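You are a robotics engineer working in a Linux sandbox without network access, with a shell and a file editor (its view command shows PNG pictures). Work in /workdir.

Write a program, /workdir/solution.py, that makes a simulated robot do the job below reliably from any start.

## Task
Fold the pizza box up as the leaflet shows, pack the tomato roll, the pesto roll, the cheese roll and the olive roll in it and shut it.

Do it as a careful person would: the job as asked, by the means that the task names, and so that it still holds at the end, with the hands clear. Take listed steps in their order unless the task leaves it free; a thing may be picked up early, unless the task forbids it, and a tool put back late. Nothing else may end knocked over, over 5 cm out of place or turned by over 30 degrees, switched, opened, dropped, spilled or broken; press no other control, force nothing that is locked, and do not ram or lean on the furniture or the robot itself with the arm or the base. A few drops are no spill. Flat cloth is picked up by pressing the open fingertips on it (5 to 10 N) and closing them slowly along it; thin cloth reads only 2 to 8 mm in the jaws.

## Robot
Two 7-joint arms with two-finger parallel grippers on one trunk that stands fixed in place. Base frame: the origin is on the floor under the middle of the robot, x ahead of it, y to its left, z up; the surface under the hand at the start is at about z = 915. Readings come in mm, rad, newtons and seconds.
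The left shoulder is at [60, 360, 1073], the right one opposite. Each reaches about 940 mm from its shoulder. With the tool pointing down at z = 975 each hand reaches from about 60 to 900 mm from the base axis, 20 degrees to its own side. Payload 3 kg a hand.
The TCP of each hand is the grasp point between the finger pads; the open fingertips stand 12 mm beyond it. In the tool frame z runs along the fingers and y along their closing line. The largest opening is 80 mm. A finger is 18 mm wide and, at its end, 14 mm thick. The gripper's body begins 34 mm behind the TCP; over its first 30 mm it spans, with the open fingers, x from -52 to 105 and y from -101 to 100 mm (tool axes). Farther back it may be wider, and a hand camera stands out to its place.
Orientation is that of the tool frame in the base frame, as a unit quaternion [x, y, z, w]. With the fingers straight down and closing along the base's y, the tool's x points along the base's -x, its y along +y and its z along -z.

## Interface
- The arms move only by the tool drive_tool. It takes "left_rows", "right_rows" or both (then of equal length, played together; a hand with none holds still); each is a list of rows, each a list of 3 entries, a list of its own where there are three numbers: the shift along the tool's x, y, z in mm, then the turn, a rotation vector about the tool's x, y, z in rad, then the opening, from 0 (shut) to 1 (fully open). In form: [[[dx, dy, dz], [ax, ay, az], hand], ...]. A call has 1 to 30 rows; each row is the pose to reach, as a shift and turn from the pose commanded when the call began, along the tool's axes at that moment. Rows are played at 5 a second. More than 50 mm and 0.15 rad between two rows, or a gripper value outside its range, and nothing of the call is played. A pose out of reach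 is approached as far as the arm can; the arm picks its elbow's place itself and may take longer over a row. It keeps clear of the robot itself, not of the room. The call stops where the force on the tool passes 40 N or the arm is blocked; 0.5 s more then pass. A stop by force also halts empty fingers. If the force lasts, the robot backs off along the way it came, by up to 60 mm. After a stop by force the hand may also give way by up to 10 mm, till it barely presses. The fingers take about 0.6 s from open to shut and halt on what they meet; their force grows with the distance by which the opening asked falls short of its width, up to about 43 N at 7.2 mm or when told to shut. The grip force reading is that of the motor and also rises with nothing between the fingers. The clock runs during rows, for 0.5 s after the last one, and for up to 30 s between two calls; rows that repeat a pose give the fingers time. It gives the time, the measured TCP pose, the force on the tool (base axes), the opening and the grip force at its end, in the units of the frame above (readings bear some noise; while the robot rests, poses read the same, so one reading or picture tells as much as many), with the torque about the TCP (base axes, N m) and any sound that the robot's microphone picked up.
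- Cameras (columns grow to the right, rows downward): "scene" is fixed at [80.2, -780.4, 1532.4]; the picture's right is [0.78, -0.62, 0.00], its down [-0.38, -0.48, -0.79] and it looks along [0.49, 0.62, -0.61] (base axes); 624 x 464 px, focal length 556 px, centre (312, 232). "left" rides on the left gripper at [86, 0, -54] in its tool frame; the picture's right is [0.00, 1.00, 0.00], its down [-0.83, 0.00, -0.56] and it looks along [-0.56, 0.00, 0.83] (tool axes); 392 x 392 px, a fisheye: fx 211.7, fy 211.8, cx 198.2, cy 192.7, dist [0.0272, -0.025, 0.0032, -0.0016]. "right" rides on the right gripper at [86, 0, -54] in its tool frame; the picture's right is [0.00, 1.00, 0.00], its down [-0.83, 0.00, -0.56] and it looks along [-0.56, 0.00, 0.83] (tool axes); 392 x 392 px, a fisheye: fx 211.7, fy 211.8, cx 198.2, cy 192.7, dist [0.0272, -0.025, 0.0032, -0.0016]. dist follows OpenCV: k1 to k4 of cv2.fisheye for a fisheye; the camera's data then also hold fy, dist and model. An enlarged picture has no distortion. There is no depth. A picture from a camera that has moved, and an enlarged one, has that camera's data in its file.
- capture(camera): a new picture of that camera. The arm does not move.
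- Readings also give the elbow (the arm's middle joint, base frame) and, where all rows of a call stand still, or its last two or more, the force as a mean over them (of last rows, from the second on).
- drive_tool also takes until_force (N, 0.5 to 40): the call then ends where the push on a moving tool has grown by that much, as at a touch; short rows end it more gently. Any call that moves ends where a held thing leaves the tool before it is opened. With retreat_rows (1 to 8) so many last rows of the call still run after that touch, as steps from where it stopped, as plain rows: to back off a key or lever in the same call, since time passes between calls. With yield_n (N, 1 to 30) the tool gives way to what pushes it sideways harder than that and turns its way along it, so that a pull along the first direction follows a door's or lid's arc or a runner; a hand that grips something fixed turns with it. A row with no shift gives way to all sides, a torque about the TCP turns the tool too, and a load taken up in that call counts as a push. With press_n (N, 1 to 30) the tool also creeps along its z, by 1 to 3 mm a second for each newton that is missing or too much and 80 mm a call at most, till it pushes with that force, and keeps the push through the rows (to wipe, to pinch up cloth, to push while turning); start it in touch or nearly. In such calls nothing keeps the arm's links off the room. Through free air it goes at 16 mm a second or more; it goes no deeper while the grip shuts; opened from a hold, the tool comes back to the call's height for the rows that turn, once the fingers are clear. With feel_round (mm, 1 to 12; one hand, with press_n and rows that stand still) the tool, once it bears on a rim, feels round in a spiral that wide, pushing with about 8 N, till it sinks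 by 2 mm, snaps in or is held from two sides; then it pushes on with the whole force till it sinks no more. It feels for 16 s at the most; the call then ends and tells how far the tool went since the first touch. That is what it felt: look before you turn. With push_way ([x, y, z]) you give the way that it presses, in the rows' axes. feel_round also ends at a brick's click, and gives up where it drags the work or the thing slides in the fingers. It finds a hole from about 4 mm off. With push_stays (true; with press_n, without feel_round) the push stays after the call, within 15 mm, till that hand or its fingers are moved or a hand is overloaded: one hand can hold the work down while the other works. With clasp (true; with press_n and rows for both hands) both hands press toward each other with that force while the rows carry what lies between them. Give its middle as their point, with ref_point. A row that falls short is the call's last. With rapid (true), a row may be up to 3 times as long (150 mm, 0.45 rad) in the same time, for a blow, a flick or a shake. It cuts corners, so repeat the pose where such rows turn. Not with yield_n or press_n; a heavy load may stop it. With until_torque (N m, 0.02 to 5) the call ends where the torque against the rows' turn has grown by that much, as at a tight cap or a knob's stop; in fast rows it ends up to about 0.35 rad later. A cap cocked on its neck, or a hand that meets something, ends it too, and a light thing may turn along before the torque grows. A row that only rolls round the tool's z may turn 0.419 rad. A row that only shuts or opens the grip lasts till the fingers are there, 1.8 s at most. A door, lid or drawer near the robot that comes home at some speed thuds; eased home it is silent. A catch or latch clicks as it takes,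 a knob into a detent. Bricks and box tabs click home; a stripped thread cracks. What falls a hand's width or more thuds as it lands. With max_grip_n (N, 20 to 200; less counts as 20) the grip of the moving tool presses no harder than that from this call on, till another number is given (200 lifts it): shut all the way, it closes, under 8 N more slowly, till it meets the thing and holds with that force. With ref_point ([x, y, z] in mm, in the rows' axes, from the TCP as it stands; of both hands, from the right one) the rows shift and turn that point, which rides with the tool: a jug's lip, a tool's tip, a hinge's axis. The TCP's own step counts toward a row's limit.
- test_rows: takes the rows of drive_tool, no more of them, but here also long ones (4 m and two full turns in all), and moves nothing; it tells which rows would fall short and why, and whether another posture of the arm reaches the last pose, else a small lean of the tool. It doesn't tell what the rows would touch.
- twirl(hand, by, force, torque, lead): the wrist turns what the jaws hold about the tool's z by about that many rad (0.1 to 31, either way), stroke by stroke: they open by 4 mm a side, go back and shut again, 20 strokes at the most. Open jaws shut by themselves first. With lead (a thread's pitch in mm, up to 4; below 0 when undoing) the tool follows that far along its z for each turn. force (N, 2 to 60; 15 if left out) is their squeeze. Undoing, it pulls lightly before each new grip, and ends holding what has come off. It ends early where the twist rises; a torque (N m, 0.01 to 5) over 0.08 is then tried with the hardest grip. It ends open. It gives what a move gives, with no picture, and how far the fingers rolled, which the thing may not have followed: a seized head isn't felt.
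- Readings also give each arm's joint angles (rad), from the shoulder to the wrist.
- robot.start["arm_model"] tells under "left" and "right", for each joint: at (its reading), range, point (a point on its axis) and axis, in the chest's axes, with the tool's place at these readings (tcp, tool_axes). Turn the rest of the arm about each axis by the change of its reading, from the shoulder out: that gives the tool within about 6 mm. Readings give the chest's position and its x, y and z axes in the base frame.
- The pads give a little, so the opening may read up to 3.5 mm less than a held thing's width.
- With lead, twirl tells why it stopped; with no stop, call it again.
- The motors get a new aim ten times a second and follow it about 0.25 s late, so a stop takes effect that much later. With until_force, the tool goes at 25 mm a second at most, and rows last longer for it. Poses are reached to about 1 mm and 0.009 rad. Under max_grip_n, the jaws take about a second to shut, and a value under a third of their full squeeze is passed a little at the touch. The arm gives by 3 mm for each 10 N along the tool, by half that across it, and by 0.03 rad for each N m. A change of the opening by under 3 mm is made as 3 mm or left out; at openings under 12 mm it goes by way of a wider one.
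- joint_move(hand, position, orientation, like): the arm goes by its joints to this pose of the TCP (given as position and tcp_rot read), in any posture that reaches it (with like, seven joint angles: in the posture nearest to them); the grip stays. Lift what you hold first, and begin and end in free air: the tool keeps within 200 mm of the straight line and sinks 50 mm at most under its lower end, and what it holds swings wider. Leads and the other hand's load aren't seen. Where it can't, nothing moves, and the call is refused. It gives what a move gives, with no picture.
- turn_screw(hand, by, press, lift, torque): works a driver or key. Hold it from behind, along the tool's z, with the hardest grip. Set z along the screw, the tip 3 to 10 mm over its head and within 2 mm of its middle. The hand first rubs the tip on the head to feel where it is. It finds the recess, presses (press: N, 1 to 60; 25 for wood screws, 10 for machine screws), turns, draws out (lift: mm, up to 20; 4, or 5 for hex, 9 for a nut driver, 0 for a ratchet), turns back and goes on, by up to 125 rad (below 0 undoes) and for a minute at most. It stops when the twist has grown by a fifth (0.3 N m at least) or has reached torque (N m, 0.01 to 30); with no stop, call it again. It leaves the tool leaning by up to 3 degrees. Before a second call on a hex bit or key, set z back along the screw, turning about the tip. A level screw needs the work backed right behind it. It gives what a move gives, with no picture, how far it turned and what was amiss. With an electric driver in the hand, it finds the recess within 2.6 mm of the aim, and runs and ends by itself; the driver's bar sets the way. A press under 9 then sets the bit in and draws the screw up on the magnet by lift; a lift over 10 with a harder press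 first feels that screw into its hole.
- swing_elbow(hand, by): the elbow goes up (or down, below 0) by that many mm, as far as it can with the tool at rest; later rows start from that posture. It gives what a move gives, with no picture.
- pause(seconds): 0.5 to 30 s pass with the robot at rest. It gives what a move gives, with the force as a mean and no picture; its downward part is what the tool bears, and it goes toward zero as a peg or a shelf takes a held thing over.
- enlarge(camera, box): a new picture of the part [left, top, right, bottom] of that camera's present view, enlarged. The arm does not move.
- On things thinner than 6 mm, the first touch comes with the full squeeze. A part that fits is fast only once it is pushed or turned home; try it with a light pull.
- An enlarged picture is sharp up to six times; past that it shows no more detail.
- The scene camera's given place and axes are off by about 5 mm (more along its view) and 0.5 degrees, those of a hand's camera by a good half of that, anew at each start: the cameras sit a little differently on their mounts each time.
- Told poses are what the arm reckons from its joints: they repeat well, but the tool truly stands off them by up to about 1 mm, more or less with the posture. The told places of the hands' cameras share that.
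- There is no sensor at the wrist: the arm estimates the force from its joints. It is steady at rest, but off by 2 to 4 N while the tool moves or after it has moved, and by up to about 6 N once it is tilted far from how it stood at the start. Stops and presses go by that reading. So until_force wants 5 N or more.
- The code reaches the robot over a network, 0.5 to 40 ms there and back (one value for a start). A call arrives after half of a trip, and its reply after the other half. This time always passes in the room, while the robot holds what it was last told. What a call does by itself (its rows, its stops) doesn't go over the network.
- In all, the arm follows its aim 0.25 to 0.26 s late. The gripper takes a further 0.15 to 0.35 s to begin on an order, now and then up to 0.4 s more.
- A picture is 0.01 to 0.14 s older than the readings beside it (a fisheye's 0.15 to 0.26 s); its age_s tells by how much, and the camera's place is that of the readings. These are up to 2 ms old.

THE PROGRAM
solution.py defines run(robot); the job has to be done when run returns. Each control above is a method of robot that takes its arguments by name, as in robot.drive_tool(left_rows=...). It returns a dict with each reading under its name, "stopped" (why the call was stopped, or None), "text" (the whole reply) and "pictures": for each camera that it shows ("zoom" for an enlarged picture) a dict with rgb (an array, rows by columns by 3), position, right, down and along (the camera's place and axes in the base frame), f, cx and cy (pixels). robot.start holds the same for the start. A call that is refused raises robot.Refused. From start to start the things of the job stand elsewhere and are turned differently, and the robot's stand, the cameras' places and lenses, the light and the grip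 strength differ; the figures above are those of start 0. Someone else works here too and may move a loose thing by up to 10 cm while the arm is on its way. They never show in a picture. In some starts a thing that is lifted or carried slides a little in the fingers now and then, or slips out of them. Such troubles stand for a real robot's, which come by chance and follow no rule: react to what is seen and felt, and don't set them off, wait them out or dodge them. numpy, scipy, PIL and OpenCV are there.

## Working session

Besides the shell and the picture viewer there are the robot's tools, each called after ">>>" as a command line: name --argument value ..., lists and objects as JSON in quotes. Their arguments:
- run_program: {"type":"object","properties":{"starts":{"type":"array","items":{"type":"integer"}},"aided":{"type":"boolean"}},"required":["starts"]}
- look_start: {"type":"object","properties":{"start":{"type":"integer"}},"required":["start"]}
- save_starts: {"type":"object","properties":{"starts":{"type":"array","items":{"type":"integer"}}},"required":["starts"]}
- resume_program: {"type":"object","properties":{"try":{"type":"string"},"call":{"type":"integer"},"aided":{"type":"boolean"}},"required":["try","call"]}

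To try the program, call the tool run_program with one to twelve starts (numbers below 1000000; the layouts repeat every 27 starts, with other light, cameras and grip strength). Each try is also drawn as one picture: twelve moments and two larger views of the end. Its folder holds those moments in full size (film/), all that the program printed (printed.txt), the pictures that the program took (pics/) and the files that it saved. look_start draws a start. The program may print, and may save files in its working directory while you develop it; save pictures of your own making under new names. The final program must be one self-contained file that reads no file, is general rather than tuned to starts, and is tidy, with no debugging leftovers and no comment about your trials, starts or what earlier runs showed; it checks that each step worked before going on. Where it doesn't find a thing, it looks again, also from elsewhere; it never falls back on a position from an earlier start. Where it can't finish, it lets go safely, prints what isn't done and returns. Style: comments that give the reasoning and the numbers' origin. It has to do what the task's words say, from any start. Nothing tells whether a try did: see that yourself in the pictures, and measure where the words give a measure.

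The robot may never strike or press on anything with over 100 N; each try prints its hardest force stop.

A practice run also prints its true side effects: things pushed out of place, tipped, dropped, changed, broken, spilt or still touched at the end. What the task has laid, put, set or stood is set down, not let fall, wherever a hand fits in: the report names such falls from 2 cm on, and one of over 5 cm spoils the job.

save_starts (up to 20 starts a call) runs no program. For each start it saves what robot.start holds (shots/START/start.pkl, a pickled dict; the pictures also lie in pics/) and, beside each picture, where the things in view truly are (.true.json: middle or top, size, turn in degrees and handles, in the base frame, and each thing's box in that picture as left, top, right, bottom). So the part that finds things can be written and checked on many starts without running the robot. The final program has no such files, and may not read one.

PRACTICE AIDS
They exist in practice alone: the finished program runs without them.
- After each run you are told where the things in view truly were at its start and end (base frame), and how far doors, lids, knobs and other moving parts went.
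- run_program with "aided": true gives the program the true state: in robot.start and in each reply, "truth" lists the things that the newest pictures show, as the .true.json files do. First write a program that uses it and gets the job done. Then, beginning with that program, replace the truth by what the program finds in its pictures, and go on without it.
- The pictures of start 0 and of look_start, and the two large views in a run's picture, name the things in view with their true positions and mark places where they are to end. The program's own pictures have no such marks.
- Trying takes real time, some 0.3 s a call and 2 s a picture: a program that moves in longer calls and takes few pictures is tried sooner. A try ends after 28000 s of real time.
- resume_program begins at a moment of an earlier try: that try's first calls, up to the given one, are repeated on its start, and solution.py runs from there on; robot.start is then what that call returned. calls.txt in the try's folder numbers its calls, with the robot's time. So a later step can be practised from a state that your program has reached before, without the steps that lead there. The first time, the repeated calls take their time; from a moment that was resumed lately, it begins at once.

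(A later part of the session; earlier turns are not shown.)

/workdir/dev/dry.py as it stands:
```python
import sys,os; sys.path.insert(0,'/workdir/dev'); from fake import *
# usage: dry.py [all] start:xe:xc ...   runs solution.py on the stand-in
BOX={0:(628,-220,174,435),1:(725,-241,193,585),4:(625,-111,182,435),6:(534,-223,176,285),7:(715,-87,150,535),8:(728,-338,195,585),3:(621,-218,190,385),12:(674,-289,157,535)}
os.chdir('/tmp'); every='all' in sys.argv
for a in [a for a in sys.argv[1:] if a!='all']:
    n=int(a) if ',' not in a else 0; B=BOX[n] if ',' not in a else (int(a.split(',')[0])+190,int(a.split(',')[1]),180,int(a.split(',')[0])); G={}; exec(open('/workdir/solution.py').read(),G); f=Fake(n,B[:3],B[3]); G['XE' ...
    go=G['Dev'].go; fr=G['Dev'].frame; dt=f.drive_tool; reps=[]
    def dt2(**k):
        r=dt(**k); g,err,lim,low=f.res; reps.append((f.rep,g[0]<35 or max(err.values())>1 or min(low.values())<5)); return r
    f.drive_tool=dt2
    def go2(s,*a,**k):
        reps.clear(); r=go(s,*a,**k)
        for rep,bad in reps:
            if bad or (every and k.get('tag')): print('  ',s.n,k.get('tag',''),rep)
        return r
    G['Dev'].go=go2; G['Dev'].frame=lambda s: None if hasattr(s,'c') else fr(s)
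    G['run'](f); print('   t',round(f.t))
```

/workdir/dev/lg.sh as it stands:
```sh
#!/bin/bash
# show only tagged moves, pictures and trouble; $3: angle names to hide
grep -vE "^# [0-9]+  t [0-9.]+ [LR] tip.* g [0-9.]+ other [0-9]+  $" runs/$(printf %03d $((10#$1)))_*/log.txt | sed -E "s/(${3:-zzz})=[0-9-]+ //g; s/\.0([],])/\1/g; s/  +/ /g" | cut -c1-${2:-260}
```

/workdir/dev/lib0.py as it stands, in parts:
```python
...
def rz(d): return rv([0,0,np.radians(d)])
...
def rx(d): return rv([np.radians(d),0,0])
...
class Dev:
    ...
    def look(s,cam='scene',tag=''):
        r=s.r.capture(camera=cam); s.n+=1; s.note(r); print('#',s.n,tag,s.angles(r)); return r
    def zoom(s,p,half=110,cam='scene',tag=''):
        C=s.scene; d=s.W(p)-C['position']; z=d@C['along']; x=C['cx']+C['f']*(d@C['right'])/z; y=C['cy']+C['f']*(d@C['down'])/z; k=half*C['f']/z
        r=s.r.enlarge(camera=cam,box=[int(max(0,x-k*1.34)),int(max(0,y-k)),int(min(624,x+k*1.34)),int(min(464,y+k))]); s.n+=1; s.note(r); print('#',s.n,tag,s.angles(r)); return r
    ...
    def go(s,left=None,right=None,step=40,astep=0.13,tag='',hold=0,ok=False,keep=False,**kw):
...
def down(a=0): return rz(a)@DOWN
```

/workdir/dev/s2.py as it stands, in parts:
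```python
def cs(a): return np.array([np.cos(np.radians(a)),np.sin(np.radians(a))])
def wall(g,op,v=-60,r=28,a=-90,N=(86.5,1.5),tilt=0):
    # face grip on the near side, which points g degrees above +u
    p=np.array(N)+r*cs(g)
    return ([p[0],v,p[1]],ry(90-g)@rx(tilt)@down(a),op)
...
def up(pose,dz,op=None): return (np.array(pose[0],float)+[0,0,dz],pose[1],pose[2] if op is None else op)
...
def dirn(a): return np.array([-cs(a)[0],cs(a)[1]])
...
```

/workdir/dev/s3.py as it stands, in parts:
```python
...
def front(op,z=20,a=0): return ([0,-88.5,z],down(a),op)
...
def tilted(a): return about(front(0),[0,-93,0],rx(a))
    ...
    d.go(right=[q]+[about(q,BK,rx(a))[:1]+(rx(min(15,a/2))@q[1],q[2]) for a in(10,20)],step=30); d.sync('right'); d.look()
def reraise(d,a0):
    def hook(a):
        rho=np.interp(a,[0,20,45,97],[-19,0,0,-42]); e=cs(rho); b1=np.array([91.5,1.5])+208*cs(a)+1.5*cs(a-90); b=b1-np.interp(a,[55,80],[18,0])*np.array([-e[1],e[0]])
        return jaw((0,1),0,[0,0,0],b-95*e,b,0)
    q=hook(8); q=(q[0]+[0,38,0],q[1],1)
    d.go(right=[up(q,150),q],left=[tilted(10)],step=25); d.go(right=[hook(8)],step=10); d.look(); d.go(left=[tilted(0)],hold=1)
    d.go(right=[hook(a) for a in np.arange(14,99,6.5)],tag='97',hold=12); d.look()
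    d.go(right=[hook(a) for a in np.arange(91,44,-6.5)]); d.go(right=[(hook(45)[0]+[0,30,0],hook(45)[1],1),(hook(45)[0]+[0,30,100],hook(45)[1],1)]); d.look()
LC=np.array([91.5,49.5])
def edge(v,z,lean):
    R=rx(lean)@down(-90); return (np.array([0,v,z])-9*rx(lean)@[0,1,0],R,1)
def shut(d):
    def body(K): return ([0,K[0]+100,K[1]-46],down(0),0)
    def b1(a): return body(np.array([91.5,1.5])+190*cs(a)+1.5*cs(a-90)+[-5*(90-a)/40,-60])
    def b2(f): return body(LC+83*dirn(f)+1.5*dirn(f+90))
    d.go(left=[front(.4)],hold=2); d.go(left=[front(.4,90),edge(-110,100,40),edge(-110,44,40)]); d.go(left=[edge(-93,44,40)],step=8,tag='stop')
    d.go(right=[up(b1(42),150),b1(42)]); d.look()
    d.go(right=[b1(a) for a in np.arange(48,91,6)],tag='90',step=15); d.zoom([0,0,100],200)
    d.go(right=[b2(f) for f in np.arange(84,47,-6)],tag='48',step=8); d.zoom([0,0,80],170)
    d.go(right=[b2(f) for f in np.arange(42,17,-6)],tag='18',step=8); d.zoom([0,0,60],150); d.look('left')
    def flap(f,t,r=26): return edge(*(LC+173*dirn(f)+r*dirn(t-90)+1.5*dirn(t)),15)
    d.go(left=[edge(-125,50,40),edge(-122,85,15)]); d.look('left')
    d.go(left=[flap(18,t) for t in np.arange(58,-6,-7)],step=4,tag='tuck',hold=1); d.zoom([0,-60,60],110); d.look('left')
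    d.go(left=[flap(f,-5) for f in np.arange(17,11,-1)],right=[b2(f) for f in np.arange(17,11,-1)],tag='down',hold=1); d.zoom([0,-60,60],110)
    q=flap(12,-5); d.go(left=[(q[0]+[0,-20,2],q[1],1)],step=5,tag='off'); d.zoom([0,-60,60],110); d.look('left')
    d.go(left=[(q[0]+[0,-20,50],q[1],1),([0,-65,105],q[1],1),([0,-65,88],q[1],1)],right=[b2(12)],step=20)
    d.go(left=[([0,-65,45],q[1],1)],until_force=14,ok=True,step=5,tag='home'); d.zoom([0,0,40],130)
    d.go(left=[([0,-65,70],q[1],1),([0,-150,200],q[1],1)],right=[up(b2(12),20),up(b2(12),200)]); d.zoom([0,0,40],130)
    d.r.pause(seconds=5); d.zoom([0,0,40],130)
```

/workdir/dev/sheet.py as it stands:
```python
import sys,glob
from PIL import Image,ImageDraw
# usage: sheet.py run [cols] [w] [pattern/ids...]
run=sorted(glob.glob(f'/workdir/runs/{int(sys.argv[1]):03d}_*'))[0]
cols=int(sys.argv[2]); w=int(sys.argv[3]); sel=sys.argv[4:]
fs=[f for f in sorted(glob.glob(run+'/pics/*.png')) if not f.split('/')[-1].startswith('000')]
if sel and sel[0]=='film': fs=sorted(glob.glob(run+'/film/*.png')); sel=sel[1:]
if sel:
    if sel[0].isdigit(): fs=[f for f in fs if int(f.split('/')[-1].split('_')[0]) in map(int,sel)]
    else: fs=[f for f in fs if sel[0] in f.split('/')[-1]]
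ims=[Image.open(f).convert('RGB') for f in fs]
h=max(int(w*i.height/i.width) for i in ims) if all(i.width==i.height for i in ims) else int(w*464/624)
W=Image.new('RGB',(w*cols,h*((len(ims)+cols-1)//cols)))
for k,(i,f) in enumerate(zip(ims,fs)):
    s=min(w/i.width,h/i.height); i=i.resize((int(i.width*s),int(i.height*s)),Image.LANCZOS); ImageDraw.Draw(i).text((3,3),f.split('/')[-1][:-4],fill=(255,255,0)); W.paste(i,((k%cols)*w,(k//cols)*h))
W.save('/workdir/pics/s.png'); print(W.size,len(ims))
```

View /workdir/pics/s.png

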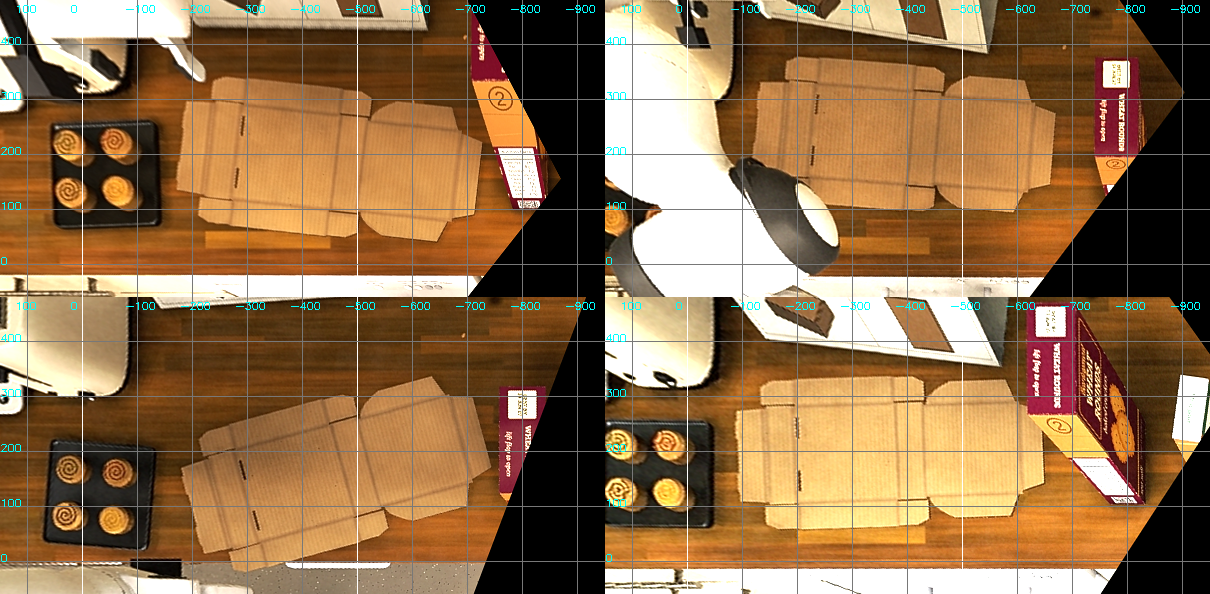

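```bash
cd /workdir
python3 - <<'E'
s=open('dev/s3.py').read()
a=s.index('def reraise'); b=s.index('LC=np')
s=s[:a]+'''def reraise(d):
    def at(a):
        p=np.array([91.5,1.5])+221*cs(a)+1.5*cs(a-90)-18*cs(max(a,60)); R=rx(-30)
        return (np.r_[0,p]+9*R@[0,1,0],R@down(90),1)
    q=at(21); o=(q[0]+[0,35,-5],q[1],1)
    d.go(right=[up(o,90),o],left=[tilted(15)],step=30); d.go(right=[q],step=10); d.look(); d.go(left=[tilted(0)],hold=1); d.look()
    d.go(right=[at(a) for a in np.arange(27,61,6.5)],tag='60'); d.look()
    d.go(right=[at(a) for a in np.arange(66,99,6.5)],tag='97',hold=12); d.zoom([0,100,100],200)
    d.go(right=[at(a) for a in np.arange(91,44,-6.5)]); q=at(45); d.go(right=[(q[0]+[0,30,0],q[1],1),(q[0]+[0,60,100],q[1],1)]); d.zoom([0,100,100],200)
'''+s[b:]
s=s.replace("d.go(right=[up(b1(42),150),b1(42)]); d.look()","q=b1(42); q=(q[0]+[0,15,0],q[1],0); d.go(right=[up(q,170),q]); d.look()")
open('dev/s3.py','w').write(s)
E
cat > dev/e22.py <<'E'
def main(robot):
    d=Dev(robot); d.op['left']=0; d.scene=d.look()['pictures']['scene']; d.c=np.array([546,-127.,915.]); d.R=rz(180)
    if getattr(robot,'fake',0): d.go(left=[front(0)],right=[([0,300,150],down(0),1)])
    reraise(d); shut(d)
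E
cat dev/lib0.py dev/s2.py dev/s3.py dev/e22.py > solution.py; python3 dev/dry.py 0
```

```text
start 0Traceback (most recent call last):
  File "/workdir/dev/dry.py", line 17, in <module>
    G['run'](f); print('   t',round(f.t))
    ~~~~~~~~^^^
  File "<string>", line 15, in run
  File "<string>", line 280, in main
  File "<string>", line 264, in shut
  File "<string>", line 86, in up
ValueError: operands could not be broadcast together with shapes (6,) (3,) 
```

```bash
cd /workdir && sed -i 's/def body(K): return (\[0,K\[0\]+100,K\[1\]-46\],down(0),0)/def body(K): return (np.array([0,K[0]+100,K[1]-46]),down(0),0)/' dev/s3.py && cat dev/lib0.py dev/s2.py dev/s3.py dev/e22.py > solution.py; python3 dev/dry.py 0
```

```text
start 0
   t 53
```

>>> resume_program --try "034_start0" --call 204 --aided true

```text
start 0: the program ran to its end; ended at 338 s after 23 calls; force stops 1, the hardest at 44 N; side effects: pizza box front is still touched; pizza box lid is still touched; pizza box flap is still touched; picture: runs/035_start0/film.png
truly, at the start (base frame, mm): pizza box middle [628.0, -220.0, 916.0], turned 174.0 degrees; tomato roll middle [637.0, 67.0, 929.0], turned -88.0 degrees; pizza box inside top [627.0, -221.0, 918.0], turned 174.0 degrees; pesto roll middle [634.0, 151.0, 929.0], turned -18.0 degrees; cheese roll middle [553.0, 64.0, 929.0], turned 52.0 degrees; olive roll middle [550.0, 147.0, 929.0], turned 122.0 degrees; pizza box right back ear middle [505.0, -322.0, 916.0], turned to 0.0 degrees (shut 90.0, open 0.0); pizza box right side middle [518.0, -207.0, 916.0], turned to 0.0 degrees (shut 90.0, open 0.0); pizza box back wall middle [615.0, -335.0, 916.0], turned to -0.0 degrees (shut 90.0, open 0.0); pizza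 box right lid wing middle [502.0, -437.0, 916.0], turned to 0.0 degrees (shut 90.0, open 0.0); pizza box lid middle [603.0, -444.0, 916.0], turned to 0.0 degrees (shut 90.0, open 0.0); pizza box right front ear middle [531.0, -91.0, 916.0], turned to -0.0 degrees (shut 90.0, open 0.0); pizza box left back ear middle [725.0, -346.0, 916.0], turned to 0.0 degrees (shut 90.0, open 0.0); pizza box front wall middle [640.0, -104.0, 916.0], turned to -0.0 degrees (shut 90.0, open 0.0); pizza box left side middle [738.0, -232.0, 916.0], turned to 0.0 degrees (shut 90.0, open 0.0); kitchen scale tare button middle [726.0, 277.0, 934.0], slid to -0.0 (shut 0.0, open 2.0)
truly, at the end (base frame, mm): pizza box middle [552.0, -79.0, 959.0], turned 180.0 degrees; tomato roll middle [637.0, 67.0, 929.0], turned -88.0 degrees; pizza box inside top [552.0, -81.0, 960.0], turned 180.0 degrees; cheese roll middle [553.0, 64.0, 929.0], turned 52.0 degrees; olive roll middle [550.0, 147.0, 929.0], turned 122.0 degrees; pizza box lid flap middle [550.0, -341.0, 1034.0], turned to 77.6 degrees (shut 90.0, open 0.0); pizza box inner wall middle [552.0, -16.0, 1021.0], turned to 98.5 degrees (shut 90.0, open 0.0); pizza box front wall middle [552.0, -9.0, 1023.0], turned to 90.5 degrees (shut 90.0, open 0.0); pizza box wall top middle [552.0, -24.0, 1043.0], turned to 80.6 degrees (shut 90.0, open 0.0); pizza box lid middle [551.0, -278.0, 967.0], turned to 35.2 degrees (shut 90.0, open 0.0); pizza box right side middle [465.0, -89.0, 981.0], turned to 88.7 degrees (shut 90.0, open 0.0); pizza box left side middle [638.0, -90.0, 981.0], turned to 90.4 degrees (shut 90.0, open 0.0); pizza box right lid wing middle [469.0, -270.0, 984.0], turned to 90.3 degrees (shut 90.0, open 0.0); pizza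 box left lid wing middle [632.0, -271.0, 984.0], turned to 90.6 degrees (shut 90.0, open 0.0); small baking tin middle [593.0, 107.0, 920.0], turned -88.0 degrees; pizza box right back ear middle [491.0, -163.0, 942.0], turned to 100.5 degrees (shut 90.0, open 0.0)
truly, parts that move: pizza box right back ear turns from 90 (shut) to 0 (open) degrees: 0 at the start, 0 to 101.2 on the way, 100.5 at the end; pizza box right side turns from 90 (shut) to 0 (open) degrees: 0 at the start, 0 to 88.8 on the way, 88.7 at the end; pizza box back wall turns from 90 (shut) to 0 (open) degrees: -0 at the start, -0 to 1.4 on the way, 1.4 at the end; pizza box right lid wing turns from 90 (shut) to 0 (open) degrees: 0 at the start, 0 to 156.4 on the way, 90.3 at the end; pizza box lid turns from 90 (shut) to 0 (open) degrees: 0 at the start, -3.2 to 35.2 on the way, 35.2 at the end; pizza box right front ear turns from 90 (shut) to 0 (open) degrees: -0 at the start, -0 to 90.8 on the way, 90.8 at the end; pizza box left back ear turns from 90 (shut) to 0 (open) degrees: 0 at the start, 0 to 101.5 on the way, 101.3 at the end; pizza box front wall turns from 90 (shut) to 0 (open) degrees: -0 at the start, -0 to 90.5 on the way, 90.5 at the end
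```

```bash
cd /workdir && dev/lg.sh 35 250 'inner_wall|front_wall|wall_top|[LR]_front_ear|[LR]_side|[LR]_back_ear'; python3 dev/sheet.py 35 4 330 zoom
```

```text
# 1 lid_flap=56 lid=-1 R_lid_wing=90 L_lid_wing=91 | box [548, -126, 917] -180.0 tilt 0
# 5 lid_flap=98 lid=1 R_lid_wing=90 L_lid_wing=91 | box [547, -121, 938] 180.0 tilt 13
# 7 lid_flap=65 lid=3 R_lid_wing=90 L_lid_wing=91 | box [547, -127, 917] -180.0 tilt 0
# 8 60 t 316.6 R tip [ 0.4 203.5 171.2] err [ 0.4 -0.3 0.1] F [ 0.4 1.6 -2.3] w 80.0 g 0.1 other 3 
# 9 lid_flap=56 lid=7 R_lid_wing=90 L_lid_wing=91 | box [547, -127, 917] -180.0 tilt 0
# 10 97 t 320.8 R tip [ 1.2 71.2 198.1] err [1.2 0.4 0.1] F [ 0.1 1.8 -1.5] w 80.0 g 0.0 other 1 
# 11 lid_flap=56 lid=10 R_lid_wing=90 L_lid_wing=91 | box [547, -127, 917] -180.0 tilt 0
# 14 lid_flap=56 | box [547, -127, 917] -180.0 tilt 0
# 17 stop t 330.8 L tip [ -0.3 -99.9 38.8] err [-0.3 0. 0.6] F [-0.6 -0.9 0.1] w 79.4 g 0.0 other 2 
# 19 lid_flap=57 lid=-2 R_lid_wing=90 | box [548, -121, 945] 180.0 tilt 18
# 20 90 t 338.4 R tip [ -2. 241.1 95. ] err [0. 0. 0.] F [0.2 9.1 5.9] w 9.0 g 0.1 other 8 stopped in row 15 (right hand): the force on the tool passed its limit at 44 N (the readin 
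# 21 lid_flap=78 lid=35 R_lid_wing=90 L_lid_wing=91 | box [552, -79, 959] 180.0 tilt 28
# 22 lid_flap=78 lid=35 R_lid_wing=90 L_lid_wing=91 | box [552, -79, 959] 180.0 tilt 28
# 23 lid_flap=78 lid=35 R_lid_wing=90 L_lid_wing=91 | box [552, -79, 959] 180.0 tilt 28
(1320, 245) 2
```

View /workdir/pics/s.png

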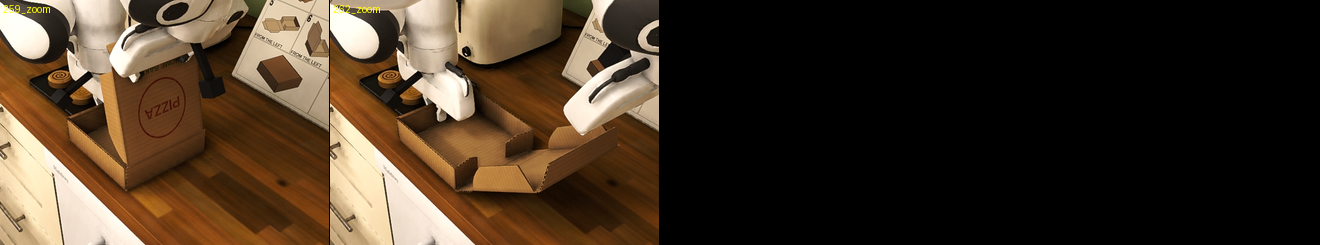

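```bash
cd /workdir
python3 - <<'E'
s=open('dev/s3.py').read()
s=s.replace('''def reraise(d):
    def at(a):
        p=np.array([91.5,1.5])+221*cs(a)+1.5*cs(a-90)-18*cs(max(a,60)); R=rx(-30)
        return (np.r_[0,p]+9*R@[0,1,0],R@down(90),1)
''','''def at(a):
    p=np.array([91.5,1.5])+221*cs(a)+1.5*cs(a-90)-18*cs(max(a,60)); R=rx(-30)
    return (np.r_[0,p]+9*R@[0,1,0],R@down(90),1)
def reraise(d):
''')
a=s.index("    q=b1(42)"); b=s.index("    d.go(right=[b2(f) for f in np.arange(84")
s=s[:a]+'''    q=at(21); o=(q[0]+[0,25,0],q[1],1)
    d.go(right=[up(o,120),o],step=30); d.go(right=[at(a) for a in np.arange(21,81,6.5)],tag='80',step=25); d.look()
    d.go(right=[([0,150,125],down(90),0)],step=25); d.look(); d.go(right=[([0,170,105],down(65),0),([0,205,90],down(35),0),b1(80)],step=25); d.zoom([0,50,100],200)
    d.go(right=[b1(85),b1(90)],tag='90',step=15); d.zoom([0,0,100],200)
'''+s[b:]
open('dev/s3.py','w').write(s)
E
sed -i 's/reraise(d); shut(d)/shut(d)/' dev/e22.py; cat dev/lib0.py dev/s2.py dev/s3.py dev/e22.py > solution.py; python3 dev/dry.py 0; sed -n 216,220p runs/035_start0/calls.txt
```

```text
start 0
   t 43
216 322.9 s drive_tool
217 324.2 s drive_tool
218 324.2 s enlarge
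219 325.8 s drive_tool
220 329.7 s drive_tool
```

>>> resume_program --try "035_start0" --call 218 --aided true

```text
start 0: the program ran to its end; ended at 375 s after 36 calls; force stops 0; side effects: none; picture: runs/036_start0/film.png
truly, at the start (base frame, mm): pizza box middle [628.0, -220.0, 916.0], turned 174.0 degrees; tomato roll middle [637.0, 67.0, 929.0], turned -88.0 degrees; pizza box inside top [627.0, -221.0, 918.0], turned 174.0 degrees; pesto roll middle [634.0, 151.0, 929.0], turned -18.0 degrees; cheese roll middle [553.0, 64.0, 929.0], turned 52.0 degrees; olive roll middle [550.0, 147.0, 929.0], turned 122.0 degrees; pizza box right back ear middle [505.0, -322.0, 916.0], turned to 0.0 degrees (shut 90.0, open 0.0); pizza box right side middle [518.0, -207.0, 916.0], turned to 0.0 degrees (shut 90.0, open 0.0); pizza box back wall middle [615.0, -335.0, 916.0], turned to -0.0 degrees (shut 90.0, open 0.0); pizza box right lid wing middle [502.0, -437.0, 916.0], turned to 0.0 degrees (shut 90.0, open 0.0); pizza box lid middle [603.0, -444.0, 916.0], turned to 0.0 degrees (shut 90.0, open 0.0); pizza box right front ear middle [531.0, -91.0, 916.0], turned to -0.0 degrees (shut 90.0, open 0.0); pizza box left back ear middle [725.0, -346.0, 916.0], turned to 0.0 degrees (shut 90.0, open 0.0); pizza box front wall middle [640.0, -104.0, 916.0], turned to -0.0 degrees (shut 90.0, open 0.0); pizza box left side middle [738.0, -232.0, 916.0], turned to 0.0 degrees (shut 90.0, open 0.0); kitchen scale tare button middle [726.0, 277.0, 934.0], slid to -0.0 (shut 0.0, open 2.0)
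truly, at the end (base frame, mm): pizza box middle [740.0, -55.0, 925.0], turned 142.0 degrees; tomato roll middle [637.0, 67.0, 929.0], turned -88.0 degrees; pesto roll middle [634.0, 151.0, 929.0], turned -18.0 degrees; cheese roll middle [553.0, 61.0, 929.0], turned 52.0 degrees; olive roll middle [550.0, 147.0, 929.0], turned 122.0 degrees; pizza box lid flap middle [621.0, -205.0, 1115.0], turned to 58.5 degrees (shut 90.0, open 0.0); pizza box lid middle [636.0, -186.0, 1020.0], turned to 35.6 degrees (shut 90.0, open 0.0); pizza box right lid wing middle [581.0, -123.0, 1030.0], turned to 90.3 degrees (shut 90.0, open 0.0); pizza box left lid wing middle [709.0, -225.0, 1030.0], turned to 90.5 degrees (shut 90.0, open 0.0); pizza box right side middle [671.0, -2.0, 949.0], turned to 88.7 degrees (shut 90.0, open 0.0); small baking tin middle [593.0, 107.0, 920.0], turned -88.0 degrees; pizza box right back ear middle [640.0, -84.0, 942.0], turned to 100.4 degrees (shut 90.0, open 0.0); toaster browning dial middle [727.0, 110.0, 953.0], turned to 100.0 degrees (shut 0.0, open 250.0); pizza box right front ear middle [748.0, 48.0, 957.0], turned to 89.8 degrees (shut 90.0, open 0.0); pizza box back wall middle [670.0, -143.0, 929.0], turned to 35.4 degrees (shut 90.0, open 0.0); pizza box wall top middle [792.0, 11.0, 981.0], turned to 81.1 degrees (shut 90.0, open 0.0)
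truly, parts that move: pizza box right back ear turns from 90 (shut) to 0 (open) degrees: 0 at the start, 0 to 101.1 on the way, 100.4 at the end; pizza box right side turns from 90 (shut) to 0 (open) degrees: 0 at the start, 0 to 88.8 on the way, 88.7 at the end; pizza box back wall turns from 90 (shut) to 0 (open) degrees: -0 at the start, -0 to 35.5 on the way, 35.4 at the end; pizza box right lid wing turns from 90 (shut) to 0 (open) degrees: 0 at the start, 0 to 90.4 on the way, 90.3 at the end; pizza box lid turns from 90 (shut) to 0 (open) degrees: 0 at the start, -1.3 to 83 on the way, 35.6 at the end; pizza box right front ear turns from 90 (shut) to 0 (open) degrees: -0 at the start, -0 to 89.8 on the way, 89.8 at the end; pizza box left back ear turns from 90 (shut) to 0 (open) degrees: 0 at the start, 0 to 101.3 on the way, 100.7 at the end; pizza box front wall turns from 90 (shut) to 0 (open) degrees: -0 at the start, -0 to 90 on the way, 89.5 at the end
```

```bash
cd /workdir && dev/lg.sh 36 250 'inner_wall|front_wall|wall_top|[LR]_front_ear|[LR]_side|[LR]_back_ear'; python3 dev/sheet.py 36 4 330 zoom
```

```text
# 1 lid_flap=56 | box [547, -127, 917] -180.0 tilt 0
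# 5 stop t 333.9 L tip [ 0.2 -100. 38.1] err [ 0.1 -0.1 -0.1] F [-0.8 -0.3 1.2] w 79.4 g 0.1 other 1 
# 7 80 t 341.8 R tip [ -0.1 137.7 197.6] err [-0.1 -0.1 1.3] F [ 2. 0.6 -1.2] w 80.0 g 0.0 other 2 
# 8 lid_flap=54 lid=5 L_lid_wing=91 R_lid_wing=90 | box [546, -128, 916] 180.0 tilt 0
# 10 lid=83 lid_flap=86 R_lid_wing=90 L_lid_wing=91 back_wall=26 | box [546, -132, 941] -180.0 tilt 16
# 12 R_lid_wing=90 lid=34 lid_flap=59 back_wall=36 L_lid_wing=90 | box [723, -62, 924] 147.0 tilt 4
# 13 90 t 348.1 R tip [ -0.2 192.7 85.7] err [-0.2 -0.3 0.2] F [ 0.7 1. -0.5] w 0.0 g 33.5 other 1 
# 14 lid=34 R_lid_wing=90 lid_flap=59 back_wall=36 L_lid_wing=90 | box [723, -62, 924] 147.0 tilt 4
# 15 48 t 351.5 R tip [ 0.4 136.6 66.6] err [ 0.4 -0.5 0.4] F [-0.4 1.6 1.5] w 0.0 g 33.3 other 2 
# 16 lid=38 R_lid_wing=90 lid_flap=58 L_lid_wing=90 back_wall=34 | box [740, -55, 925] 141.0 tilt 5
# 17 18 t 354.0 R tip [ 0.3 112.5 31.7] err [ 0.3 -0.5 1.1] F [0.1 0.9 1. ] w 0.0 g 33.4 other 2 
# 18 lid=38 R_lid_wing=90 back_wall=35 lid_flap=58 L_lid_wing=90 | box [740, -55, 925] 141.0 tilt 5
# 19 lid=38 R_lid_wing=90 back_wall=35 lid_flap=58 L_lid_wing=90 | box [740, -55, 925] 141.0 tilt 5
# 21 lid=38 R_lid_wing=90 back_wall=35 lid_flap=58 L_lid_wing=90 | box [740, -55, 925] 141.0 tilt 5
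# 22 tuck t 359.5 L tip [ 0.7 -81.3 74.5] err [ 0.7 -0.3 -0.1] F [-1.7 -2.6 0.5] w 79.4 g 0.0 other 0 
# 23 R_lid_wing=90 lid=38 back_wall=35 lid_flap=58 L_lid_wing=90 | box [740, -55, 925] 141.0 tilt 5
# 24 R_lid_wing=90 lid=38 back_wall=35 lid_flap=58 L_lid_wing=90 | box [740, -55, 925] 141.0 tilt 5
# 25 down t 361.4 L tip [ 0.2 -85.8 57. ] err [ 0.2 -0.2 -0.1] F [-2.1 0.5 2.1] w 79.4 g 0.0 R tip [ 0.3 110.1 22.4] err [ 0.3 -0.5 0.2] F [0.6 1.6 1.2] w 0.0 g 33.1 other 3 
# 26 R_lid_wing=90 lid=38 back_wall=35 L_lid_wing=90 lid_flap=58 | box [740, -55, 925] 141.0 tilt 5
# 27 off t 363.0 L tip [ 0.3 -105.7 59.3] err [ 0.3 -0.1 0.2] F [-1.2 1.3 0.9] w 79.4 g 0.1 other 2 
# 28 R_lid_wing=90 lid=38 back_wall=35 L_lid_wing=90 lid_flap=58 | box [740, -55, 925] 141.0 tilt 5
# 29 R_lid_wing=90 lid=38 back_wall=35 L_lid_wing=90 lid_flap=58 | box [740, -55, 925] 141.0 tilt 5
# 31 home t 367.2 L tip [ 0.3 -64.7 45. ] err [0.3 0.3 0. ] F [-1.7 -1.1 1.8] w 79.4 g 0.1 other 2 
# 32 R_lid_wing=90 lid=38 back_wall=35 L_lid_wing=90 lid_flap=58 | box [740, -55, 925] 141.0 tilt 5
# 34 lid_flap=58 lid=36 R_lid_wing=90 L_lid_wing=90 back_wall=35 | box [740, -55, 925] 142.0 tilt 5
# 35 lid_flap=58 lid=36 R_lid_wing=90 L_lid_wing=90 back_wall=35 | box [740, -55, 925] 142.0 tilt 5
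(1320, 735) 11
```

View /workdir/pics/s.png

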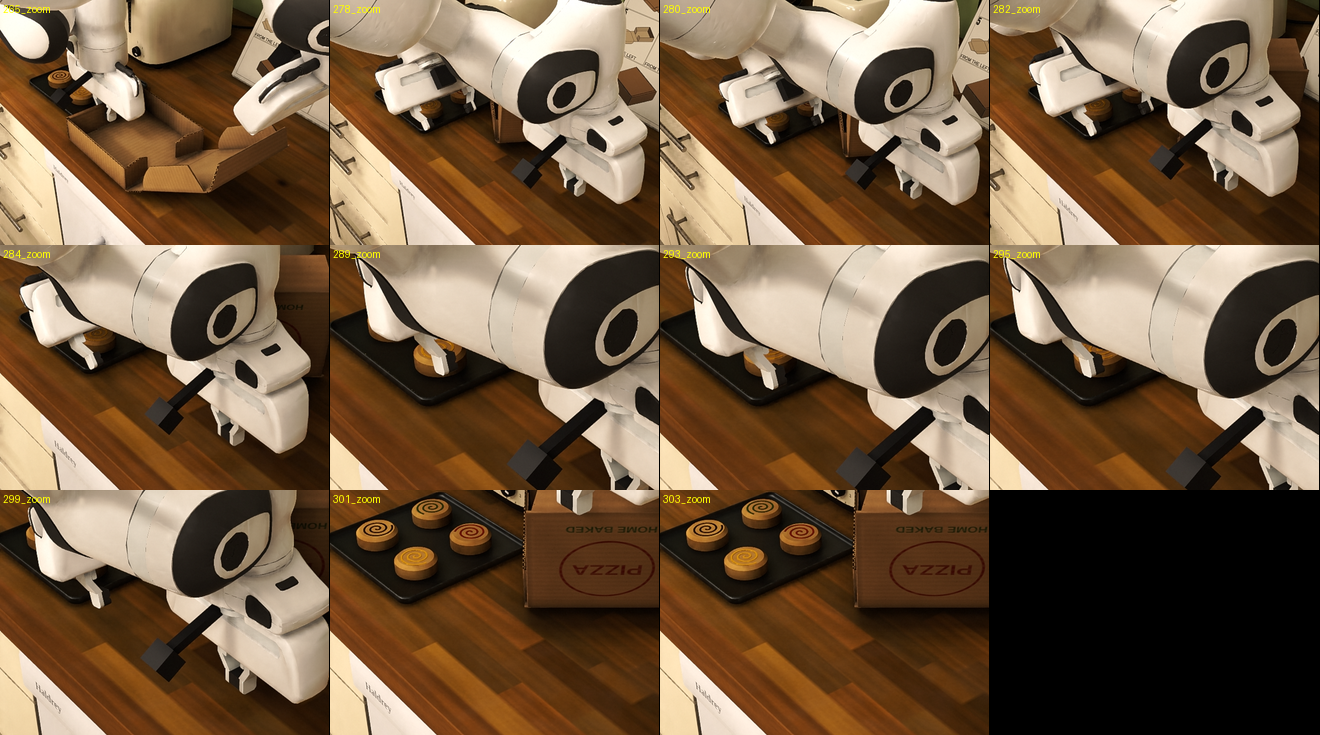

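```bash
cd /workdir
python3 - <<'E'
s=open('dev/s3.py').read()
a=s.index("    d.go(right=[up(o,120),o],step=30); d.go(right=[at(a)"); b=s.index("    d.go(right=[b2(f) for f in np.arange(84")
s=s[:a]+'''    def on(f):
        R=rx(-30); return (np.r_[0,LC+155*dirn(f)+1.5*dirn(f+90)]+9*R@[0,1,0]*(1 if f>30 else .5),R@down(90),1)
    d.go(right=[up(o,120),o],step=30); d.go(right=[at(a) for a in np.arange(21,91,6.9)],tag='90',step=25); d.look()
    d.go(right=[on(f) for f in np.arange(83,26,-7)],tag='27',hold=12); d.zoom([0,0,80],170)
    d.go(right=[on(f) for f in np.arange(34,91,8)]+[at(a) for a in(82,74,66,58)]); d.look()
    q=b1(62); q=(q[0]+[0,30,0],q[1],0); d.go(right=[up(at(58),60),up(q,170),q]); d.zoom([0,50,100],200)
    d.go(right=[b1(a) for a in np.arange(62,91,4)],tag='90',step=15); d.zoom([0,0,100],200)
'''+s[b:]
open('dev/s3.py','w').write(s)
E
cat dev/lib0.py dev/s2.py dev/s3.py dev/e22.py > solution.py; python3 dev/dry.py 0
```

```text
start 0
   t 52
```

>>> resume_program --try "035_start0" --call 218 --aided true

```text
start 0: the program ran to its end; ended at 374 s after 35 calls; force stops 1, the hardest at 40 N; side effects: pizza box flap is still touched; pizza box lid is still touched; picture: runs/037_start0/film.png
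truly, at the start (base frame, mm): pizza box middle [628.0, -220.0, 916.0], turned 174.0 degrees; tomato roll middle [637.0, 67.0, 929.0], turned -88.0 degrees; pizza box inside top [627.0, -221.0, 918.0], turned 174.0 degrees; pesto roll middle [634.0, 151.0, 929.0], turned -18.0 degrees; cheese roll middle [553.0, 64.0, 929.0], turned 52.0 degrees; olive roll middle [550.0, 147.0, 929.0], turned 122.0 degrees; pizza box right back ear middle [505.0, -322.0, 916.0], turned to 0.0 degrees (shut 90.0, open 0.0); pizza box right side middle [518.0, -207.0, 916.0], turned to 0.0 degrees (shut 90.0, open 0.0); pizza box back wall middle [615.0, -335.0, 916.0], turned to -0.0 degrees (shut 90.0, open 0.0); pizza box right lid wing middle [502.0, -437.0, 916.0], turned to 0.0 degrees (shut 90.0, open 0.0); pizza box lid middle [603.0, -444.0, 916.0], turned to 0.0 degrees (shut 90.0, open 0.0); pizza box right front ear middle [531.0, -91.0, 916.0], turned to -0.0 degrees (shut 90.0, open 0.0); pizza box left back ear middle [725.0, -346.0, 916.0], turned to 0.0 degrees (shut 90.0, open 0.0); pizza box front wall middle [640.0, -104.0, 916.0], turned to -0.0 degrees (shut 90.0, open 0.0); pizza box left side middle [738.0, -232.0, 916.0], turned to 0.0 degrees (shut 90.0, open 0.0); kitchen scale tare button middle [726.0, 277.0, 934.0], slid to -0.0 (shut 0.0, open 2.0)
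truly, at the end (base frame, mm): pizza box middle [548.0, -123.0, 916.0], turned 180.0 degrees; tomato roll middle [637.0, 67.0, 929.0], turned -88.0 degrees; pizza box inside top [548.0, -125.0, 918.0], turned 180.0 degrees; cheese roll middle [553.0, 62.0, 929.0], turned 52.0 degrees; olive roll middle [550.0, 147.0, 929.0], turned 122.0 degrees; pizza box lid flap middle [548.0, -69.0, 1028.0], turned to 122.5 degrees (shut 90.0, open 0.0); pizza box back wall middle [548.0, -217.0, 941.0], turned to 85.3 degrees (shut 90.0, open 0.0); pizza box wall top middle [549.0, -35.0, 965.0], turned to 80.8 degrees (shut 90.0, open 0.0); pizza box left back ear middle [608.0, -206.0, 940.0], turned to 101.6 degrees (shut 90.0, open 0.0); pizza box right back ear middle [487.0, -207.0, 941.0], turned to 99.4 degrees (shut 90.0, open 0.0); pizza box inner wall middle [549.0, -39.0, 942.0], turned to 98.3 degrees (shut 90.0, open 0.0); pizza box front wall middle [549.0, -31.0, 941.0], turned to 89.5 degrees (shut 90.0, open 0.0); pizza box lid middle [548.0, -143.0, 1006.0], turned to 65.9 degrees (shut 90.0, open 0.0); pizza box right front ear middle [491.0, -35.0, 941.0], turned to 89.7 degrees (shut 90.0, open 0.0); pizza box right lid wing middle [466.0, -131.0, 991.0], turned to 90.3 degrees (shut 90.0, open 0.0); pizza box left lid wing middle [630.0, -131.0, 991.0], turned to 90.5 degrees (shut 90.0, open 0.0)
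truly, parts that move: pizza box right back ear turns from 90 (shut) to 0 (open) degrees: 0 at the start, 0 to 101.1 on the way, 99.4 at the end; pizza box right side turns from 90 (shut) to 0 (open) degrees: 0 at the start, 0 to 88.8 on the way, 88.6 at the end; pizza box back wall turns from 90 (shut) to 0 (open) degrees: -0 at the start, -0 to 90.9 on the way, 85.3 at the end; pizza box right lid wing turns from 90 (shut) to 0 (open) degrees: 0 at the start, 0 to 90.3 on the way, 90.3 at the end; pizza box lid turns from 90 (shut) to 0 (open) degrees: 0 at the start, -0.8 to 73.4 on the way, 65.9 at the end; pizza box right front ear turns from 90 (shut) to 0 (open) degrees: -0 at the start, -0 to 89.7 on the way, 89.7 at the end; pizza box left back ear turns from 90 (shut) to 0 (open) degrees: 0 at the start, 0 to 101.7 on the way, 101.6 at the end; pizza box front wall turns from 90 (shut) to 0 (open) degrees: -0 at the start, -0 to 89.8 on the way, 89.5 at the end
```

```bash
cd /workdir && dev/lg.sh 37 250 'inner_wall|front_wall|wall_top|[LR]_front_ear|[LR]_side|[LR]_back_ear'; python3 dev/sheet.py 37 4 330 zoom
```

```text
# 1 lid_flap=56 | box [547, -127, 917] -180.0 tilt 0
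# 5 stop t 333.9 L tip [ 0.2 -100. 38.1] err [ 0.1 -0.1 -0.1] F [-0.8 -0.3 1.2] w 79.4 g 0.1 other 1 
# 7 90 t 342.0 R tip [ 0.9 100.8 201.1] err [0.9 0. 1.1] F [ 1.4 0.3 -0.9] w 80.0 g 0.0 other 2 
# 8 lid_flap=54 lid=6 R_lid_wing=90 L_lid_wing=91 | box [546, -128, 917] 180.0 tilt 0
# 9 27 t 346.7 R tip [ 0.4 -41.5 120.6] err [0.4 0.5 1.7] F [-0.4 5.8 1.4] w 80.0 g 0.0 other 4 
# 10 lid_flap=48 lid=61 R_lid_wing=90 L_lid_wing=91 | box [546, -126, 916] 180.0 tilt 0
# 12 lid_flap=48 lid=30 L_lid_wing=91 R_lid_wing=90 | box [546, -128, 916] 180.0 tilt 0
# 14 lid=30 | box [546, -128, 916] 180.0 tilt 0
# 15 90 t 356.5 R tip [ 0.3 192.6 86. ] err [ 0.3 -0.4 0.5] F [-0. 1.9 0.5] w 0.0 g 33.4 other 1 
# 16 lid=37 back_wall=66 | box [546, -128, 916] 180.0 tilt 0
# 17 48 t 359.9 R tip [ -0.2 137. 67.2] err [-0.2 -0.1 1. ] F [0.2 1.3 1.2] w 0.0 g 33.4 other 2 
# 18 back_wall=83 lid=49 L_lid_wing=91 | box [546, -128, 916] 180.0 tilt 0
# 19 18 t 362.4 R tip [ -0.8 113.3 35.3] err [-0.8 0.7 4.7] F [ 0.6 8. 10.6] w 0.0 g 33.6 other 5 
# 20 back_wall=91 lid_flap=40 lid=63 L_lid_wing=90 | box [546, -128, 916] 180.0 tilt 0
# 21 back_wall=91 lid_flap=40 lid=63 L_lid_wing=90 R_lid_wing=90 | box [546, -128, 916] 180.0 tilt 0
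# 23 back_wall=91 lid_flap=45 lid=68 L_lid_wing=90 R_lid_wing=90 | box [546, -126, 916] 180.0 tilt 0
# 24 tuck t 367.9 L tip [ -0.2 -82.8 73. ] err [-0.3 -1.8 -1.6] F [-3.7 -4.5 -2.6] w 79.4 g 0.0 other 8 
# 25 lid_flap=102 back_wall=91 lid=63 R_lid_wing=90 L_lid_wing=90 | box [546, -126, 916] 180.0 tilt 0
# 26 lid_flap=102 back_wall=91 lid=63 R_lid_wing=90 L_lid_wing=90 | box [546, -126, 916] 180.0 tilt 0
# 27 down t 369.9 L tip [ -0.2 -86.3 55.7] err [-0.2 -0.7 -1.4] F [-2.9 -2.4 -1.3] w 79.4 g 0.0 R tip [ -0.6 110.2 27.1] err [-0.6 -0. 4.9] F [0.3 2. 9.3] w 0.0 g 33.3 other 4 
# 28 back_wall=91 lid_flap=101 lid=70 R_lid_wing=90 L_lid_wing=90 | box [546, -126, 916] 180.0 tilt 0
# 29 off t 371.4 L tip [ 0.3 -105.8 58.8] err [ 0.3 -0.2 -0.3] F [-1.9 -1. -0.6] w 79.4 g 0.0 other 4 
# 30 back_wall=90 lid_flap=73 lid=73 R_lid_wing=90 L_lid_wing=90 | box [546, -126, 916] 180.0 tilt 0
# 31 back_wall=90 lid_flap=73 lid=73 R_lid_wing=90 L_lid_wing=90 | box [546, -126, 916] 180.0 tilt 0
# 32 t 373.5 L tip [ 1. -67.6 96.1] err [0. 0. 0.] F [-2.1 -2. 0.2] w 79.4 g 0.0 R tip [ -2.9 111.2 33.3] err [0. 0. 0.] F [1.6 3.3 3.7] w 9.9 g 0.1 other 3 stopped in row 7 (right hand): the force on the tool passed its limit at 40 N (the reading 
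# 33 lid_flap=123 back_wall=86 lid=65 R_lid_wing=90 L_lid_wing=90 | box [548, -123, 916] 180.0 tilt 0
# 34 lid_flap=123 back_wall=85 lid=66 R_lid_wing=90 L_lid_wing=90 | box [548, -123, 916] 180.0 tilt 0
# 35 lid_flap=122 back_wall=85 lid=66 R_lid_wing=90 L_lid_wing=90 | box [548, -123, 916] 180.0 tilt 0
(1320, 735) 9
```

View /workdir/pics/s.png

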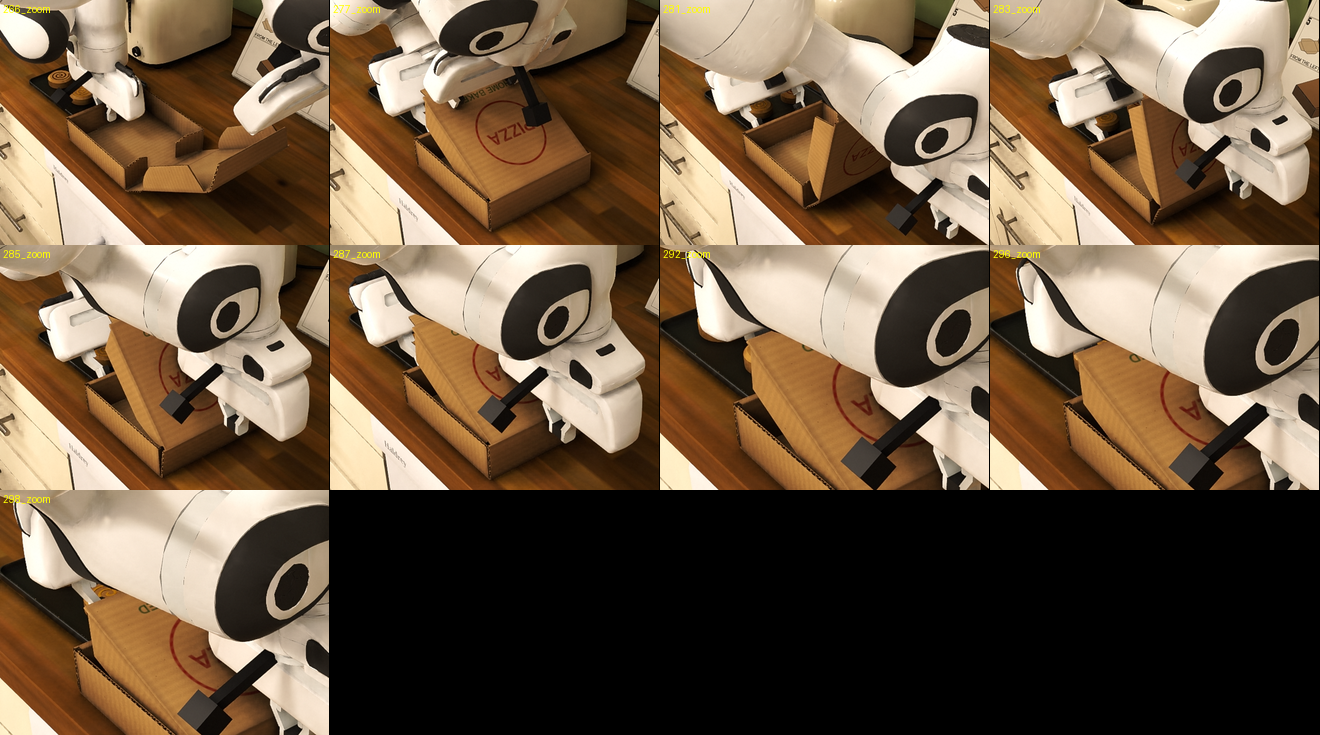

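```bash
cd /workdir
python3 - <<'E'
s=open('dev/s3.py').read()
s=s[:s.index("def shut(d)")]+'''def shut(d):
    def on(f):
        R=rx(-30); return (np.r_[0,LC+155*dirn(f)+1.5*dirn(f+90)]+9*R@[0,1,0],R@down(90),1)
    def two(p,lam=30,off=0):
        R=rx(-lam); return (np.r_[0,p]+(40+off)*R@[0,1,0],R@down(0),1)
    def b1(a): return two(np.array([91.5,1.5])+48*cs(a)+64*cs(a+25)+1.5*cs(a-65),off=15)
    def b2(f,r=64): return two(LC+r*dirn(f)+1.5*dirn(f+90),off=15*(f>30))
    def b3(f):
        lam=13+f; a=np.array([93,32.4]); return two(a+80*dirn(lam),lam)
    d.go(left=[front(.4)],hold=2); d.go(left=[front(.4,90),edge(-110,100,40),edge(-110,44,40)]); d.go(left=[edge(-93,44,40)],step=8,tag='stop')
    q=at(21); o=(q[0]+[0,25,0],q[1],1)
    d.go(right=[up(o,120),o],step=30); d.go(right=[at(a) for a in np.arange(21,91,6.9)],tag='90',step=25); d.look()
    d.go(right=[on(f) for f in np.arange(83,40,-7)],tag='41',hold=12); d.zoom([0,0,80],170)
    d.go(right=[on(f) for f in np.arange(48,91,8)]+[at(a) for a in(82,74,66,58,50)]); d.look()
    q=b1(35); q=(q[0]+[0,50,0],q[1],1); d.go(right=[(at(50)[0]+[0,40,20],at(50)[1],1),(q[0]+[0,30,110],q[1],1),q]); d.zoom([0,50,100],200)
    d.go(right=[b1(a) for a in np.arange(35,91,5)],tag='90',step=15); d.zoom([0,0,100],200)
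    d.go(right=[b2(f) for f in(59,53,47,41)],tag='41',step=8); d.zoom([0,0,80],170)
    d.go(left=[edge(-135,55,40),edge(-135,85,15)])
    d.go(right=[b2(f) for f in(35,29,23,19)]+[b3(17)],tag='17',step=5); d.zoom([0,0,60],150); d.look('left')
    def flap(f,t,r=26): return edge(*(LC+173*dirn(f)+r*dirn(t-90)+1.5*dirn(t)),15)
    d.go(left=[flap(17,t) for t in np.arange(58,-6,-7)],step=4,tag='tuck',hold=1); d.zoom([0,-60,60],110); d.look('left')
    d.go(left=[flap(f,-5) for f in np.arange(16,10.9,-1)],right=[b3(f) for f in np.arange(16,10.9,-1)],tag='down',hold=1); d.zoom([0,-60,60],110)
    q=flap(11,-5); d.go(left=[(q[0]+[0,-20,2],q[1],1)],step=5,tag='off'); d.zoom([0,-60,60],110); d.look('left')
    d.go(left=[(q[0]+[0,-40,2],q[1],1),(q[0]+[0,-40,50],q[1],1),([0,-65,105],q[1],1),([0,-65,88],q[1],1)],step=20)
    d.go(left=[([0,-65,45],q[1],1)],until_force=14,ok=True,step=5,tag='home'); d.zoom([0,0,40],130)
    r=b3(11); r=(r[0]+[0,15,5],r[1],1)
    d.go(left=[([0,-65,70],q[1],1),([0,-150,200],q[1],1)],right=[r,up(r,200)]); d.zoom([0,0,40],130)
    d.r.pause(seconds=10); d.zoom([0,0,40],130)
'''
open('dev/s3.py','w').write(s)
E
cat dev/lib0.py dev/s2.py dev/s3.py dev/e22.py > solution.py; python3 dev/dry.py 0
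```

```text
start 0
   32 home gap 17 L7R8 l: lim 1.08 j4 low 88
   t 52
```

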